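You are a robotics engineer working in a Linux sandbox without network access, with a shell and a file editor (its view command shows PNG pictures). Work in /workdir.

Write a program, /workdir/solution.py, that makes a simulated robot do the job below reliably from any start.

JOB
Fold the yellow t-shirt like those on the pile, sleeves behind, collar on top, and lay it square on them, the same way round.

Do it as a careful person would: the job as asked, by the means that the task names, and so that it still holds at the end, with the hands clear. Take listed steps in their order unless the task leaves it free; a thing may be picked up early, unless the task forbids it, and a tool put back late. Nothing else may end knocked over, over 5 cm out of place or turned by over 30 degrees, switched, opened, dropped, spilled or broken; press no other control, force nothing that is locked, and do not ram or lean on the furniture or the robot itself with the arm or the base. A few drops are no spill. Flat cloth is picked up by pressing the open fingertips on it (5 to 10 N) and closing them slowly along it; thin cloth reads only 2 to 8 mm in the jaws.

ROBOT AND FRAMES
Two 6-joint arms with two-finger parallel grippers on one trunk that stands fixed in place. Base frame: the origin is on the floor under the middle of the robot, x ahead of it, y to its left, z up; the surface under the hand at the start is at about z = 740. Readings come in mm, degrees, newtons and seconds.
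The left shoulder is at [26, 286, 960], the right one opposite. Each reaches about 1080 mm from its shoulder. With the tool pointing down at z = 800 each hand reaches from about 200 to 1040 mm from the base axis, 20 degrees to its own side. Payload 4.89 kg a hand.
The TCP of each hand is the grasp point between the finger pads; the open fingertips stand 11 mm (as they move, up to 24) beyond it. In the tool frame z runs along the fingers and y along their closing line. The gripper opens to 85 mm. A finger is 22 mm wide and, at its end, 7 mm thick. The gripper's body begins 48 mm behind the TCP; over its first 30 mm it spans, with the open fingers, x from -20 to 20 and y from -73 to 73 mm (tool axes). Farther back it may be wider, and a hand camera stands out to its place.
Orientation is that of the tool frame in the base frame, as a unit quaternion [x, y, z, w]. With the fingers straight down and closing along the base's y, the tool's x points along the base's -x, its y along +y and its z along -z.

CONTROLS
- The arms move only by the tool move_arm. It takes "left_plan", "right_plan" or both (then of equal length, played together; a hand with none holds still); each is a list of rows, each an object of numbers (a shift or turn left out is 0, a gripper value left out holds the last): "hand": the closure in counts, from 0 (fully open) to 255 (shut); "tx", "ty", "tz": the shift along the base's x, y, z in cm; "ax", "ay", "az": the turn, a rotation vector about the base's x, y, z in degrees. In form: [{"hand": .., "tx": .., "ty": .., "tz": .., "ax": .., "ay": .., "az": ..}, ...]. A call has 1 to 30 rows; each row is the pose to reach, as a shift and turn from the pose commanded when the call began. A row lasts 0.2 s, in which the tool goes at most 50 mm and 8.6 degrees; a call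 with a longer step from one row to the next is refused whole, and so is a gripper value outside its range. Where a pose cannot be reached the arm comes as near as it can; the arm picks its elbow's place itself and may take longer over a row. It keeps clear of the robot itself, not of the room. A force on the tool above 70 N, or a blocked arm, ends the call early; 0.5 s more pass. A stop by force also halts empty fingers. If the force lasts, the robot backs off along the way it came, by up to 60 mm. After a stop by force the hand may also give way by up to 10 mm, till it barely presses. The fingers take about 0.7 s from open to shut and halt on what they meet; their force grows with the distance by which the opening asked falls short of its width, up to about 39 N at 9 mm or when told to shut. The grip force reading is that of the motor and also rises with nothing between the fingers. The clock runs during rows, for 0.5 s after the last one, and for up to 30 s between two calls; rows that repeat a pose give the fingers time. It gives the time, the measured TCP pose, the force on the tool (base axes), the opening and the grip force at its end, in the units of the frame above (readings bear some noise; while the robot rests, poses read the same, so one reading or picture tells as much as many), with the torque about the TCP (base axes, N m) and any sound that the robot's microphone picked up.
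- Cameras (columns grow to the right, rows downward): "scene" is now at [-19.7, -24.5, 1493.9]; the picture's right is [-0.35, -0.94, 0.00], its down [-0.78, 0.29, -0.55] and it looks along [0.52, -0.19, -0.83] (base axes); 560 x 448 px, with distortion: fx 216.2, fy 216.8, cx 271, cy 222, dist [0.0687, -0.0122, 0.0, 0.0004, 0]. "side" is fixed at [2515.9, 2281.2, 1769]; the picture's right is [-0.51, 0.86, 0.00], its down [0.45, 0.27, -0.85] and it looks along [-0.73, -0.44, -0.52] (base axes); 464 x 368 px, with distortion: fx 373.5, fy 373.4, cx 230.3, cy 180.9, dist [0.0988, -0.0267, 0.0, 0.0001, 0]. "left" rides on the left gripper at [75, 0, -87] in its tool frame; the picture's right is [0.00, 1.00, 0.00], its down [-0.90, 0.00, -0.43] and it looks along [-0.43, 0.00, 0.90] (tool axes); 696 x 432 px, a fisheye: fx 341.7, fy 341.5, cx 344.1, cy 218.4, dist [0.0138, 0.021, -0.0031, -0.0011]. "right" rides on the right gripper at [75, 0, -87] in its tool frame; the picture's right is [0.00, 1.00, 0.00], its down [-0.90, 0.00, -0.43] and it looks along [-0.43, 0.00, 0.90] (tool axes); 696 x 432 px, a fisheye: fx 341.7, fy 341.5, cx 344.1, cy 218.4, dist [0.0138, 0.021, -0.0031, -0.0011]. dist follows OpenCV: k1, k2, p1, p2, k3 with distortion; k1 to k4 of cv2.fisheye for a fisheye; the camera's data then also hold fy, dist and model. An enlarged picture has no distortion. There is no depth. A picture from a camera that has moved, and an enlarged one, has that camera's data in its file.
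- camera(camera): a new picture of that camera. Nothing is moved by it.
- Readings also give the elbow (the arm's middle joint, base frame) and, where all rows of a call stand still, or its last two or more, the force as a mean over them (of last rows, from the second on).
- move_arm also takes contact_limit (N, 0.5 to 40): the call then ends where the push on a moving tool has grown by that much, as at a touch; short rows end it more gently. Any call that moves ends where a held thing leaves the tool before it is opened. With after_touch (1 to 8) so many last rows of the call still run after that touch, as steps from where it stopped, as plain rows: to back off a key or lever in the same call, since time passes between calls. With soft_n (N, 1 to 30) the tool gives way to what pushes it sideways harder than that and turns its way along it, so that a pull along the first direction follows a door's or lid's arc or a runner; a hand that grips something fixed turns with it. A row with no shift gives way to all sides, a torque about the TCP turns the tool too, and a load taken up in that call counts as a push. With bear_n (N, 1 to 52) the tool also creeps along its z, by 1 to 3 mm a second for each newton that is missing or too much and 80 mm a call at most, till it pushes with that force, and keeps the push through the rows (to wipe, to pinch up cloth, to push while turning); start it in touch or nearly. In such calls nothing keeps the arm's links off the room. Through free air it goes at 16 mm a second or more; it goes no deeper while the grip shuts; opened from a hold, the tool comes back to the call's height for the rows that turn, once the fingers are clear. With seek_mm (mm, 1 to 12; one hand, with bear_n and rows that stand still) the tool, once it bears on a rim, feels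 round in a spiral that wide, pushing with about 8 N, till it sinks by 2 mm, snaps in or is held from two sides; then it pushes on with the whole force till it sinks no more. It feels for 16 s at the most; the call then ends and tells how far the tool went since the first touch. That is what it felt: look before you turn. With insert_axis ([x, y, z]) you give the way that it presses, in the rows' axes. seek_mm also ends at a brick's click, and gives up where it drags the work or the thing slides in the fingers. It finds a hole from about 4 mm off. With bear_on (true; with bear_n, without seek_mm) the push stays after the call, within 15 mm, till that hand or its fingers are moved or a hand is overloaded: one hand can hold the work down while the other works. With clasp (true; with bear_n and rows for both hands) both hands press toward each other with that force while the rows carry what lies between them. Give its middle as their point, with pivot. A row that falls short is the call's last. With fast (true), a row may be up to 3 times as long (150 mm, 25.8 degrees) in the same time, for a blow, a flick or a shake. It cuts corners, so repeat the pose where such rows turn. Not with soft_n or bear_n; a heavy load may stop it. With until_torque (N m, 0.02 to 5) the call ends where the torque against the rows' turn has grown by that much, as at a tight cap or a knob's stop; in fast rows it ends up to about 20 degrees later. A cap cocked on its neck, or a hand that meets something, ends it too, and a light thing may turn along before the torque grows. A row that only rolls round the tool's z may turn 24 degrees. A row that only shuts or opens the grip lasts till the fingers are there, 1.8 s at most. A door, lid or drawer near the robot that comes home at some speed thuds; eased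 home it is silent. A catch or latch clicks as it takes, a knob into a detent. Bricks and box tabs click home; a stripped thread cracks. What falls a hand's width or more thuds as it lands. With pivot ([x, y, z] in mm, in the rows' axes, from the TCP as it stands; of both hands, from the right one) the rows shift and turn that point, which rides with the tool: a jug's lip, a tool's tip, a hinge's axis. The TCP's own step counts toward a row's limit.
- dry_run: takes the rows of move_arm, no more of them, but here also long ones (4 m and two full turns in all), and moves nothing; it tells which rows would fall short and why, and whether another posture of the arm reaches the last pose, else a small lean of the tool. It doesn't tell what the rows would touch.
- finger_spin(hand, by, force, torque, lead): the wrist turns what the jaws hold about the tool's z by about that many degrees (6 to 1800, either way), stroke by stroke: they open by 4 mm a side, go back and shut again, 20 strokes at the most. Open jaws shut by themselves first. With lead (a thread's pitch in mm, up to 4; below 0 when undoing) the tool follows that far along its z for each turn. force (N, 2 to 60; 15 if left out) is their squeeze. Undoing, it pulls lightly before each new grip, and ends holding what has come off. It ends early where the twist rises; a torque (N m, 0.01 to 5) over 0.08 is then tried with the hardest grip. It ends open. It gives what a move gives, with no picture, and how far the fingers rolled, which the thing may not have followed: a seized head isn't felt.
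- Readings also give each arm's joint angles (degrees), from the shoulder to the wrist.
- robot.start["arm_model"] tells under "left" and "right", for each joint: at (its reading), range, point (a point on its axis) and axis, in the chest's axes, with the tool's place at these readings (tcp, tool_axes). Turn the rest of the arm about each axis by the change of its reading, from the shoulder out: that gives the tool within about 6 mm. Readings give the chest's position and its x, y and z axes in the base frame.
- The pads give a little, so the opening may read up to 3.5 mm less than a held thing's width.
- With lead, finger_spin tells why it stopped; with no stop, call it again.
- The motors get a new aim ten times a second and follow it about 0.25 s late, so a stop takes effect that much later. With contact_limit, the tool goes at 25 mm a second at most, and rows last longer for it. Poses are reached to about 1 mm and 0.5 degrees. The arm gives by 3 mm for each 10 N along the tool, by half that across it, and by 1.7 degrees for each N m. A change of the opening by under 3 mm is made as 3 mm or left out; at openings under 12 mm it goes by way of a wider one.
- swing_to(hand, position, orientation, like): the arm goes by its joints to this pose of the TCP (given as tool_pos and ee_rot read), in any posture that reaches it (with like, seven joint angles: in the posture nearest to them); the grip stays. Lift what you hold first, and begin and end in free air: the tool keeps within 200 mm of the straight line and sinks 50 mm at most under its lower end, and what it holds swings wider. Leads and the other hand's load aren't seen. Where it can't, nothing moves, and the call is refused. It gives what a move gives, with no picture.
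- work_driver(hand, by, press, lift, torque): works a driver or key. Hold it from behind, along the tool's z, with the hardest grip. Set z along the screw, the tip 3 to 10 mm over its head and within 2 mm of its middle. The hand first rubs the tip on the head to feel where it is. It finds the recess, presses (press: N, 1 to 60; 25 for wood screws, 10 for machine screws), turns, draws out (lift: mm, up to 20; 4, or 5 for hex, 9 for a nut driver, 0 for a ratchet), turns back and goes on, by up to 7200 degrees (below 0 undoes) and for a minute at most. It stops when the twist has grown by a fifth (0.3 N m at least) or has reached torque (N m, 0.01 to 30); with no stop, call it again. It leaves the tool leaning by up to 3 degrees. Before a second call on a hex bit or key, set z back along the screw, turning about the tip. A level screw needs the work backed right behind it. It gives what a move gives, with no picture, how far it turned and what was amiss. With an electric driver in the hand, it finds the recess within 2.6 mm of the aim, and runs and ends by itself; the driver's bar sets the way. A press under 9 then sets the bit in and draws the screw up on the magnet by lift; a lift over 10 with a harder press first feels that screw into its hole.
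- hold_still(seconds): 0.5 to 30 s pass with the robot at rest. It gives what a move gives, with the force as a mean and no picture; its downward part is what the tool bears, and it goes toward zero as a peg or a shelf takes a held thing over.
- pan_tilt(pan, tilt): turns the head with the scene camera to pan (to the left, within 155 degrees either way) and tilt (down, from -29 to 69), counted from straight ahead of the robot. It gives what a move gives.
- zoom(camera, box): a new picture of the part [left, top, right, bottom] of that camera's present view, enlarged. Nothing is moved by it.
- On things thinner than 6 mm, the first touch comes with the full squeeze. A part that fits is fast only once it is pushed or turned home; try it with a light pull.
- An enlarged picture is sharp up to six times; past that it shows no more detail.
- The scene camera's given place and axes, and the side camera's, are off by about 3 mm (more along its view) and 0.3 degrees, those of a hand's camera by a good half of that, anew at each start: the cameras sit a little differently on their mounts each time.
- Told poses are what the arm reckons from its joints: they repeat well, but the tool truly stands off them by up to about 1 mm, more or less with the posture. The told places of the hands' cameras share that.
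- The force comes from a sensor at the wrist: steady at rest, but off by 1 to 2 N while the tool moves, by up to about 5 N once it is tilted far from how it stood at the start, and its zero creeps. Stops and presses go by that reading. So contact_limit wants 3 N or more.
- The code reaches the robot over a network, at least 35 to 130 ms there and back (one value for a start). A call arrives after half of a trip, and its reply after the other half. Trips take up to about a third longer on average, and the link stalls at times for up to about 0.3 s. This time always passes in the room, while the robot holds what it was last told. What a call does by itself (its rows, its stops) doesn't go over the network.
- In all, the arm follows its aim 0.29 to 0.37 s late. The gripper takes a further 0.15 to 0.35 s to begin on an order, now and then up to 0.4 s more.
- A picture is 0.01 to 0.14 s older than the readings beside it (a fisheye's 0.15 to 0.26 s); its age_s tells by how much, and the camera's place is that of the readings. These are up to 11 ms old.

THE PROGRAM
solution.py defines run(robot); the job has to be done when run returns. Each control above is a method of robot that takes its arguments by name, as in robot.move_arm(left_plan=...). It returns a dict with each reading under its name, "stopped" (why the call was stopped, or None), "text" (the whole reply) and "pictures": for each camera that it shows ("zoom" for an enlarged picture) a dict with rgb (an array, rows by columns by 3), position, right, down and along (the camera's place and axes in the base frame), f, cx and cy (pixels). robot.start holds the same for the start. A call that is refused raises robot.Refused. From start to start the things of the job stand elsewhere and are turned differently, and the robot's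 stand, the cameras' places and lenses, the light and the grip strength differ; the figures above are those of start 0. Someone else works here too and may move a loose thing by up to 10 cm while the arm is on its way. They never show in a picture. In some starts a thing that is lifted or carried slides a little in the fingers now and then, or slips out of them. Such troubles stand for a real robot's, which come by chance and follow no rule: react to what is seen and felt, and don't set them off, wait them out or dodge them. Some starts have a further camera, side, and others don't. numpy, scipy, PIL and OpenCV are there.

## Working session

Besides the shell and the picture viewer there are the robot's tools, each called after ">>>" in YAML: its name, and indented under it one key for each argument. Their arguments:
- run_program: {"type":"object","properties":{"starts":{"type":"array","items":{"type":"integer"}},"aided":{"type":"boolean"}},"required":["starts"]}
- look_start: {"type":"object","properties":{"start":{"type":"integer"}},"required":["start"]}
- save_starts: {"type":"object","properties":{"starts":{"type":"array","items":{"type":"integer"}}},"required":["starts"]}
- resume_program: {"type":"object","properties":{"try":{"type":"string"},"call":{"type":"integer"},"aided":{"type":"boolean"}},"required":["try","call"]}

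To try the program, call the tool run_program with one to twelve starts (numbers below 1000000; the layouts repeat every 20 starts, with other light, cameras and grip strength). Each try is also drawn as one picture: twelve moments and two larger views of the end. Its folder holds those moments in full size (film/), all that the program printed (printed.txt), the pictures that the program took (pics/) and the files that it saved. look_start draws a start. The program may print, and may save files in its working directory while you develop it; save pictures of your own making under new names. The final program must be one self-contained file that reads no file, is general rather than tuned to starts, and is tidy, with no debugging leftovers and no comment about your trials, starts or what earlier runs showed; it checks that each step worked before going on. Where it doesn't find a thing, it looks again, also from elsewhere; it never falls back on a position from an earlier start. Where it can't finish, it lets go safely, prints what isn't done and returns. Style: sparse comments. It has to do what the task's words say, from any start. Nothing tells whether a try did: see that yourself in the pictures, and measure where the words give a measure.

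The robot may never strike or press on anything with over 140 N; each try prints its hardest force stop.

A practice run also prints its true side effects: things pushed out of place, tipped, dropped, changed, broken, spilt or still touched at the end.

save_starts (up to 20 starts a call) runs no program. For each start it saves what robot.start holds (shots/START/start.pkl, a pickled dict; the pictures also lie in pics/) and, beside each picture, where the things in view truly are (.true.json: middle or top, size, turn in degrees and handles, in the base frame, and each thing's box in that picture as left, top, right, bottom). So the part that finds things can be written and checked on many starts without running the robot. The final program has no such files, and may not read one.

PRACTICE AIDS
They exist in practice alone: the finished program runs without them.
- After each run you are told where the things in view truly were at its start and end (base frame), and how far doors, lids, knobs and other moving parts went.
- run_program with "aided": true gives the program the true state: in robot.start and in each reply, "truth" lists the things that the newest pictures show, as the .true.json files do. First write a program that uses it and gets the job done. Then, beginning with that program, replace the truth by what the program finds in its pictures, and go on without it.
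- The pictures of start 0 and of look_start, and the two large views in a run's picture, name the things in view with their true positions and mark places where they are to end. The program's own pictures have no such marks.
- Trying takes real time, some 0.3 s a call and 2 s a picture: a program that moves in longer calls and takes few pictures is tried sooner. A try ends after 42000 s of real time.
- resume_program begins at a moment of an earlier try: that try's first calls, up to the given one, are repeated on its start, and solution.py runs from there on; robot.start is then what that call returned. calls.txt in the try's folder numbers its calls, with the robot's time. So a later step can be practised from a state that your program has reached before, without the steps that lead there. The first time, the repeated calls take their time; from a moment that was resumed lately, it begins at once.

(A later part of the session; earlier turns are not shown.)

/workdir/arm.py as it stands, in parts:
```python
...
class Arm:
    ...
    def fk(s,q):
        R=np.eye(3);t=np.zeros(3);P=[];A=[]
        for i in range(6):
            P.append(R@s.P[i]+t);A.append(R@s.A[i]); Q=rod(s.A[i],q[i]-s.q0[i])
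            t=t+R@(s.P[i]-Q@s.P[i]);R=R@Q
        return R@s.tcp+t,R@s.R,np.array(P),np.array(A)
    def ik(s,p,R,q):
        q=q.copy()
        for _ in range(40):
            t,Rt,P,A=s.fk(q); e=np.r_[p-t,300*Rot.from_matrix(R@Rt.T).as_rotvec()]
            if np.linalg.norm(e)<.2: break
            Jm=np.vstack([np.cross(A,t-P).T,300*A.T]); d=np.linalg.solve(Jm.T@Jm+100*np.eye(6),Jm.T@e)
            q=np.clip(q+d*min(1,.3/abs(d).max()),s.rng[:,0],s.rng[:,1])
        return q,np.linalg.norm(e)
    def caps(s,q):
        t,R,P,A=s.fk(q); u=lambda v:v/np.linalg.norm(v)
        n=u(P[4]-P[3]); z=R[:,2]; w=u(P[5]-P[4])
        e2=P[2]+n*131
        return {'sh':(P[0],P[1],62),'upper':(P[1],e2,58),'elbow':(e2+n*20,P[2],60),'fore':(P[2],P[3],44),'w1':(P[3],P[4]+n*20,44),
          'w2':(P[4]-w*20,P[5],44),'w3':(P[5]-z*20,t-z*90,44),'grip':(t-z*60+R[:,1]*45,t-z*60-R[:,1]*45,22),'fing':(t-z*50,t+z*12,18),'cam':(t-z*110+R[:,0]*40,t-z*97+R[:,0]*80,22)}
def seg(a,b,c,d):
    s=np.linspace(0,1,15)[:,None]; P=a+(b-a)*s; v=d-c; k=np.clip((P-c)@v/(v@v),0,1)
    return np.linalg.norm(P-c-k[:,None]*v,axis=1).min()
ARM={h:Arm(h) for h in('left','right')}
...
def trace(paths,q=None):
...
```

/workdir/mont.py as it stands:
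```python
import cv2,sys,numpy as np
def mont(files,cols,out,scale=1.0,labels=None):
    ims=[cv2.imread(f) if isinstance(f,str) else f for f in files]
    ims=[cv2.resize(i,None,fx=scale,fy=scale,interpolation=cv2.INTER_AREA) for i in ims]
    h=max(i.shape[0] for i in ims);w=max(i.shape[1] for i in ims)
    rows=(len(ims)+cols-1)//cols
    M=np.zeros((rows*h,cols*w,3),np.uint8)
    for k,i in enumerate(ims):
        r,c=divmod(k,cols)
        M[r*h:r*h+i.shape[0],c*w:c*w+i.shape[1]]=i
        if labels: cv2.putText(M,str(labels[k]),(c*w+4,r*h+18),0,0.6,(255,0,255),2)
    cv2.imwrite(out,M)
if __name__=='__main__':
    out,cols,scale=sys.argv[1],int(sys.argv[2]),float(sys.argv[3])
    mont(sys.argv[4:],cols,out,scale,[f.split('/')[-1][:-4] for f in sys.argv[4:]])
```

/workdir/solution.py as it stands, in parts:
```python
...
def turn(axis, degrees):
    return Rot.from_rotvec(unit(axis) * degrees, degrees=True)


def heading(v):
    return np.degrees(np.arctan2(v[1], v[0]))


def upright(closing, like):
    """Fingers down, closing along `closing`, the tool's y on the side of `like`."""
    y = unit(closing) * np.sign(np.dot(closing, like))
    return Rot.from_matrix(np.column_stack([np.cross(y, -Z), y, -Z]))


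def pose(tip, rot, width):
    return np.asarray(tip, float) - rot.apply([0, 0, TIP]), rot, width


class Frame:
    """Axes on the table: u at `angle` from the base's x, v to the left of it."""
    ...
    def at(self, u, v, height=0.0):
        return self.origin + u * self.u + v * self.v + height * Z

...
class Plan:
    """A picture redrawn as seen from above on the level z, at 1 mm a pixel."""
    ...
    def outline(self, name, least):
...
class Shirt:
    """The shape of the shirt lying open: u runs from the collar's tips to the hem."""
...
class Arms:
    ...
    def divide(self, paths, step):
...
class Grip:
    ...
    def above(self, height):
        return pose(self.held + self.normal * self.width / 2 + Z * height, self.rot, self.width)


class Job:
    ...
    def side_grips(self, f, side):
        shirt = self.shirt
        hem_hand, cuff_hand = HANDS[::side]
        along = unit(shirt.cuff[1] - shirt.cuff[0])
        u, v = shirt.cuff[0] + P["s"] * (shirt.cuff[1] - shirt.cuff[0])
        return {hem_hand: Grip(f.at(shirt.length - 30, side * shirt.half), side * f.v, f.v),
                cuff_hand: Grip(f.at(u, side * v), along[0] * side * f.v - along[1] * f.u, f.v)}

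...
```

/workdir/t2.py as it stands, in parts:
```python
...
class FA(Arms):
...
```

View /workdir/v/a.png

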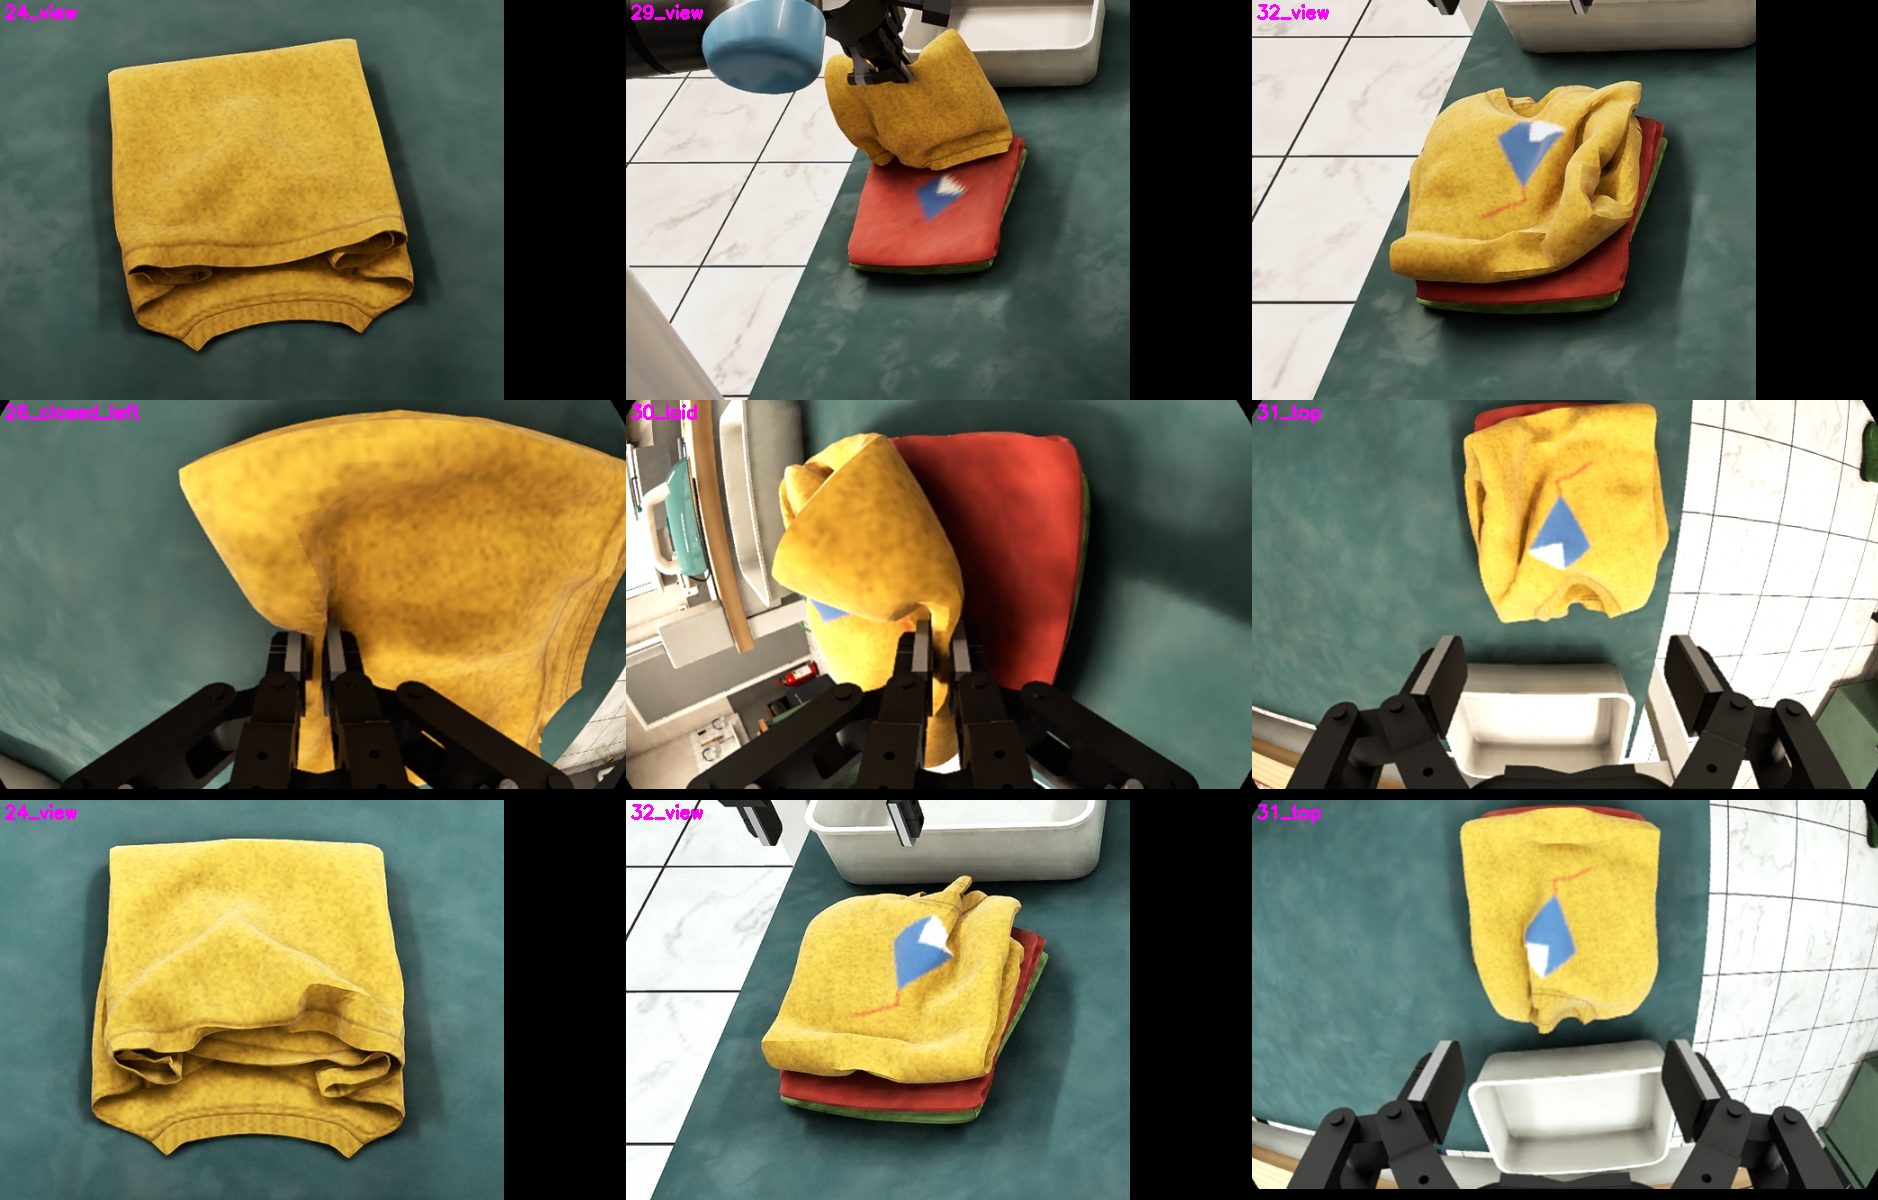

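```bash
cd /workdir && cat > t5.py <<'E'
import json,numpy as np
from solution import *
from arm import ARM,trace
R=ARM['right'];L=ARM['left']
def solve(A,tip,rot):
    q=A.q0.copy(); p0,R0,_,_=A.fk(q); r0=Rot.from_matrix(R0); p=pose(tip,rot,0)[0]; d=(rot*r0.inv()).as_rotvec()
    for t in np.linspace(0,1,7)[1:]: q,e=A.ik(p0+(p-p0)*t,(Rot.from_rotvec(d*t)*r0).as_matrix(),q)
    return e,np.degrees(q)
for i in (17,14,5,9,16,6,3,18,19,0,12):
    T=json.load(open(f'shots/{i}/pics/000_scene.true.json'))['things']; p=[x for x in T if 'folded' in x['name']][0]
    pf=Frame(p['centre'],p['yaw']+90); s=f'{i}: '
    for name,tip in (('far',pf.at(114,-70,42+200)),('mid',pf.at(20,-70,42+105)),('near',pf.at(-85,-70,60))):
        s+=name+' '
        for pitch in (0,20,40,60):
            for roll in range(0,70,5):
                rot=turn(pf.v,-pitch)*turn(pf.u,roll)*upright(pf.u,-pf.u)
                e,q=solve(R,tip,rot)
                if e<1 and q[2]>12: break
            s+=f'{roll:2d} '
    print(s)
E
python3 t5.py; for s in 0 1 11 12 13; do python3 - <<E
import json
for n in ("runs/007_start$s/calls.txt",): print(open(n).read().splitlines()[-1][:400])
E
done; ls runs/007_start0/pics | head
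```

```text
17: far 45 30 15  5 mid 20 10  0  0 near  5  0  0  0 
14: far 40 25 10  0 mid 15  5  0  0 near  0  0  0  0 
5: far 35 20  5  0 mid 15  0  0  0 near  0  0  0  0 
9: far 45 25  5  0 mid 15  0  0  0 near  0  0  0  0 
16: far 35 20  5  0 mid 15  0  0  0 near  0  0  0  0 
6: far 20  5  0  0 mid  5  0  0  0 near  0  0  0  0 
3: far 35 10  0  0 mid  5  0  0  0 near  0  0  0  0 
18: far 30 10  0  0 mid  5  0  0  0 near  0  0  0  0 
19: far 15  5  0  0 mid  0  0  0  0 near  0  0  0  0 
0: far  0  0  0  0 mid  0  0  0  0 near  0  0  0  0 
12: far  0  0  0  0 mid  0  0  0  0 near  0  0  0  0 
13 17.0 s move_arm
13 17.1 s move_arm
13 16.6 s move_arm
13 16.2 s move_arm
36 46.7 s move_arm
000_left.json
000_left.png
000_right.json
000_right.png
000_scene.json
000_scene.png
000_side.json
000_side.png
003_scene.json
003_scene.png
```

View /workdir/runs/007_start12/film/11_16s.png

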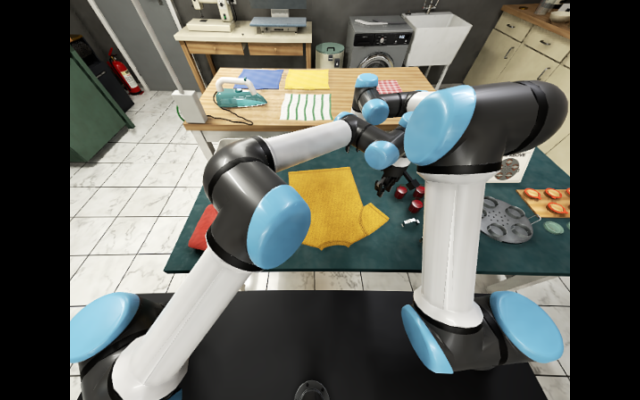

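```bash
cd /workdir && cat > t6.py <<'E'
import solution as S, json, pickle, numpy as np
from solution import *
from arm import trace,ARM
exec(open('t2.py').read().split('import pickle')[0].split('S.log')[1].split('\n',1)[1])
sh=Shirt(Plan(pickle.load(open('shots/0/start.pkl','rb'))['pictures']['scene'],743,(150,-650),(1050,650)).outline('yellow',20000))
for i in (0,1,11,12,10,16,9,8,2,5):
    T=json.load(open(f'shots/{i}/pics/000_scene.true.json'))['things']; t=[x for x in T if 'yellow' in x['name']][0]
    c=np.array(t['own_corners']); f=Frame(t['neck'],heading((c[0]+c[1])/2-t['neck'])); f=Frame(f.at(-17,0),f.angle)
    j=Job.__new__(Job); j.arms=FA(); j.shirt=sh
    g=j.side_grips(f,-1); fine=j.arms.divide({h:[x.above(130),x.above(60)] for h,x in g.items()},46)
    o,q=trace(fine,j.arms.q)
    A,B=ARM['left'].caps(q['left']),ARM['right'].caps(q['right'])
    from arm import seg
    print(i,[(round(x[0]),x[1],x[2]) for x in o[-4:]], 'fore-vs', sorted((round(seg(*a[:2],*B['fore'][:2])-a[2]-44),k) for k,a in A.items())[:2], np.degrees(q['left']).round())
E
python3 t6.py; grep -A1 -E '^(laid|end)' runs/007_start17/log.txt | grep '  T' | head -4| cut -c1-200; python3 mont.py v/a.png 3 0.6 runs/007_start17/{11_view,14_closed_left,15_closed_right,16_laid_left,17_laid_right,18_view}.png
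```

```text
0 [(71, 'fore', 'w1'), (51, 'w1', 'w2'), (51, 'fore', 'w2'), (51, 'fore', 'w2')] fore-vs [(84, 'w3'), (94, 'w2')] [54. 67. 31. 98. 90. 87.]
1 [(74, 'w3', 'fore'), (53, 'w3', 'fore'), (61, 'w3', 'fore'), (62, 'fore', 'w2')] fore-vs [(69, 'w3'), (75, 'w1')] [47. 68. 29. 98. 90. 84.]
11 [(65, 'fore', 'w1'), (47, 'fore', 'w2'), (47, 'fore', 'w2'), (47, 'fore', 'w2')] fore-vs [(73, 'w3'), (80, 'w2')] [ 48.  59.  47. 107.  90.  89.]
12 [(73, 'fore', 'w1'), (54, 'fore', 'w1'), (54, 'fore', 'w1'), (54, 'fore', 'w1')] fore-vs [(82, 'w3'), (92, 'w2')] [ 49.  58.  51. 108.  90.  87.]
10 [(78, 'fore', 'w1'), (60, 'w1', 'w2'), (60, 'fore', 'w2'), (60, 'fore', 'w2')] fore-vs [(76, 'w3'), (84, 'w2')] [ 49.  66.  34. 100.  90.  84.]
16 [(79, 'w1', 'elbow'), (52, 'w2', 'elbow'), (61, 'w2', 'elbow'), (72, 'w2', 'elbow')] fore-vs [(78, 'w3'), (89, 'w2')] [ 44.  62.  41. 104.  90.  76.]
9 [(76, 'w3', 'w2'), (47, 'w1', 'elbow'), (57, 'w2', 'elbow'), (66, 'w2', 'elbow')] fore-vs [(74, 'w3'), (85, 'w2')] [ 42.  56.  54. 110.  90.  77.]
8 [(77, 'w3', 'w2'), (62, 'fore', 'w1'), (62, 'fore', 'w1'), (62, 'fore', 'w1')] fore-vs [(92, 'w3'), (105, 'w2')] [ 49.  53.  59. 112.  90.  85.]
2 [(67, 'fore', 'w1'), (47, 'fore', 'w1'), (47, 'w1', 'w1'), (47, 'fore', 'w1')] fore-vs [(92, 'w3'), (104, 'w2')] [ 54.  56.  53. 109.  90.  89.]
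5 [(76, 'w3', 'w2'), (72, 'fore', 'w1'), (72, 'fore', 'w1'), (72, 'fore', 'w1')] fore-vs [(98, 'w3'), (112, 'w2')] [ 46.  48.  69. 117.  90.  82.]
   T [558.0, 89.0, 745.0] [[780.0, 240.0, 742.0], [781.0, 11.0, 754.0], [455.0, 66.0, 763.0], [429.0, 302.0, 742.0]] [359.0, 44.0, 742.0] 776.0
   T [559.0, 90.0, 744.0] [[780.0, 241.0, 742.0], [788.0, 32.0, 759.0], [448.0, 98.0, 754.0], [429.0, 302.0, 742.0]] [359.0, 45.0, 742.0] 760.0
   T [563.0, 67.0, 747.0] [[780.0, 154.0, 748.0], [790.0, 40.0, 759.0], [453.0, 99.0, 753.0], [457.0, 53.0, 761.0]] [363.0, 53.0, 742.0] 783.0
   T [569.0, 42.0, 748.0] [[783.0, 112.0, 752.0], [790.0, 40.0, 759.0], [457.0, 90.0, 758.0], [496.0, -85.0, 745.0]] [363.0, 52.0, 742.0] 773.0
```

View /workdir/v/a.png

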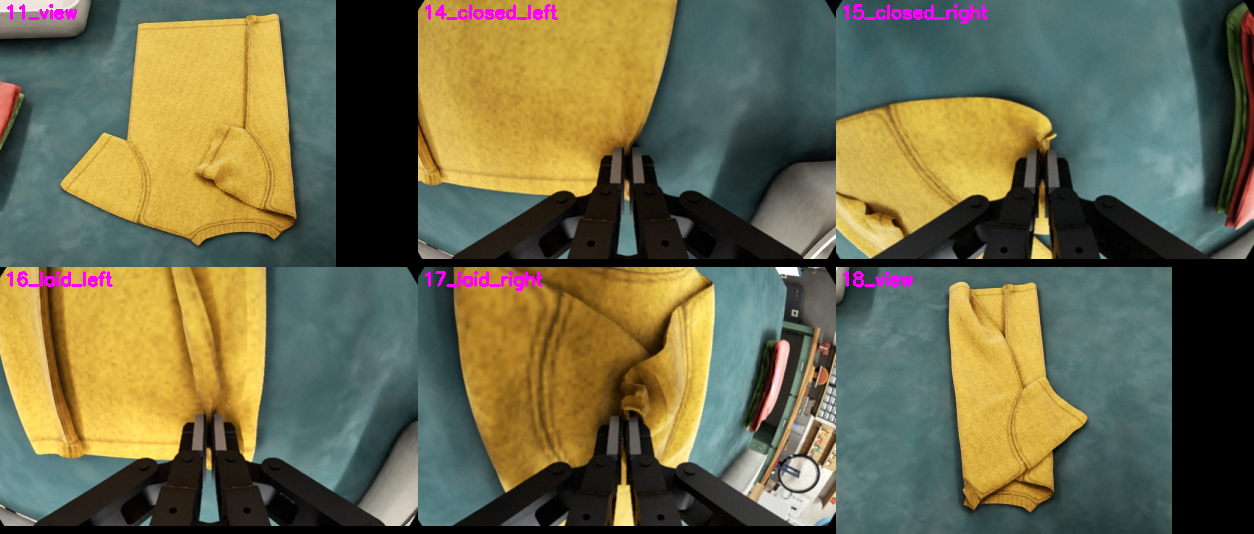

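```bash
cd /workdir && cat > m2.py <<'E'
import sys,glob,pickle,re
from solution import *
from mont import mont
run=sys.argv[1]; starts=sys.argv[2].split(','); idx=[int(x) for x in sys.argv[3].split(',')]; cols=int(sys.argv[4]); L0=int(sys.argv[5]) if len(sys.argv)>5 else 270
F=[];L=[]
for k in idx:
  for s in starts:
    fs=sorted(glob.glob(f'runs/{run}_start{s}/*_view.pkl'))
    try: f=fs[k]
    except IndexError: continue
    pic=pickle.load(open(f,'rb')); o=Plan(pic,746,(120,-650),(1050,700)).outline('yellow',5000)
    if o is None: continue
    c=o[o[:,0]>o[:,0].max()-120][:,1].mean()
    p=Plan(pic,746,(o[:,0].min()-10,c-125),(o[:,0].min()-10+L0,c+125))
    F.append(cv2.resize(np.ascontiguousarray(p.rgb.transpose(1,0,2)[::-1,::-1,::-1]),None,fx=1,fy=1)); L.append(s+' '+f.split('/')[-1][:2])
mont(F,cols,'v/a.png',float(sys.argv[6]) if len(sys.argv)>6 else 1,L)
E
python3 m2.py 007 5,6,9,13,14,16,17,18 1,2 8; for s in 5 6 9 13 14 16 17 18; do echo $s $(grep -A1 -E '^end' runs/007_start$s/log.txt | grep '  T' | awk '{print $NF}'); done; grep -E '^(press|closed)' runs/007_start18/log.txt | cut -c1-160 | sed -n 3,4p;  for s in 5 6; do grep -E '^(press|closed|offset)' runs/007_start$s/log.txt | tail -4| cut -c1-160; done
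```

```text
5 786.0 789.0 788.0
6 762.0 769.0
9 761.0 774.0 777.0
13 774.0
14 761.0 768.0 800.0
16 766.0 775.0 786.0
17 760.0 773.0 779.0
18 764.0 771.0 791.0
press t 50.5 | l [727.7, 217.0, 764.4] F[-1.1, 0.1, 7.0] w40.5 g0.4 | r [457.0, 267.3, 764.3] F[-0.3, -0.7, 7.9] w40.8 g1.7
closed t 52.5 | l [729.5, 200.0, 766.5] F[0.1, 1.3, 5.5] w2.5 g11.6 | r [449.6, 252.4, 766.2] F[1.2, 1.6, 7.7] w2.5 g8.7
closed t 62.6 | l [737.8, 79.8, 768.1] F[1.9, 0.1, 6.9] w3.6 g30.8 | r [746.6, -52.8, 768.3] F[0.2, 0.3, 6.8] w3.1 g30.7
offset left -4.0
press t 81.8 | l [341.2, -4.2, 769.1] F[0.2, -0.6, -0.4] w52.3 g0.1 | r [600.3, -329.5, 1009.5] F[-0.6, -0.6, 0.5] w16.1 g0.1
closed t 84.0 | l [365.2, -2.8, 764.7] F[0.2, -0.1, 3.1] w0.0 g24.8 | r [600.3, -329.5, 1009.6] F[-0.5, -0.6, 0.6] w16.1 g0.0
offset left 1.0
offset right -3.5
press t 56.7 | l [294.6, 73.1, 767.3] F[0.2, 0.9, 1.7] w44.1 g0.1 | r [309.1, -76.1, 766.7] F[-0.7, -0.8, 2.7] w44.1 g0.0
closed t 58.8 | l [315.0, 74.2, 768.1] F[-0.5, 1.4, 6.1] w0.0 g34.1 | r [328.2, -75.0, 768.1] F[-1.4, -1.4, 8.0] w2.7 g11.2
```

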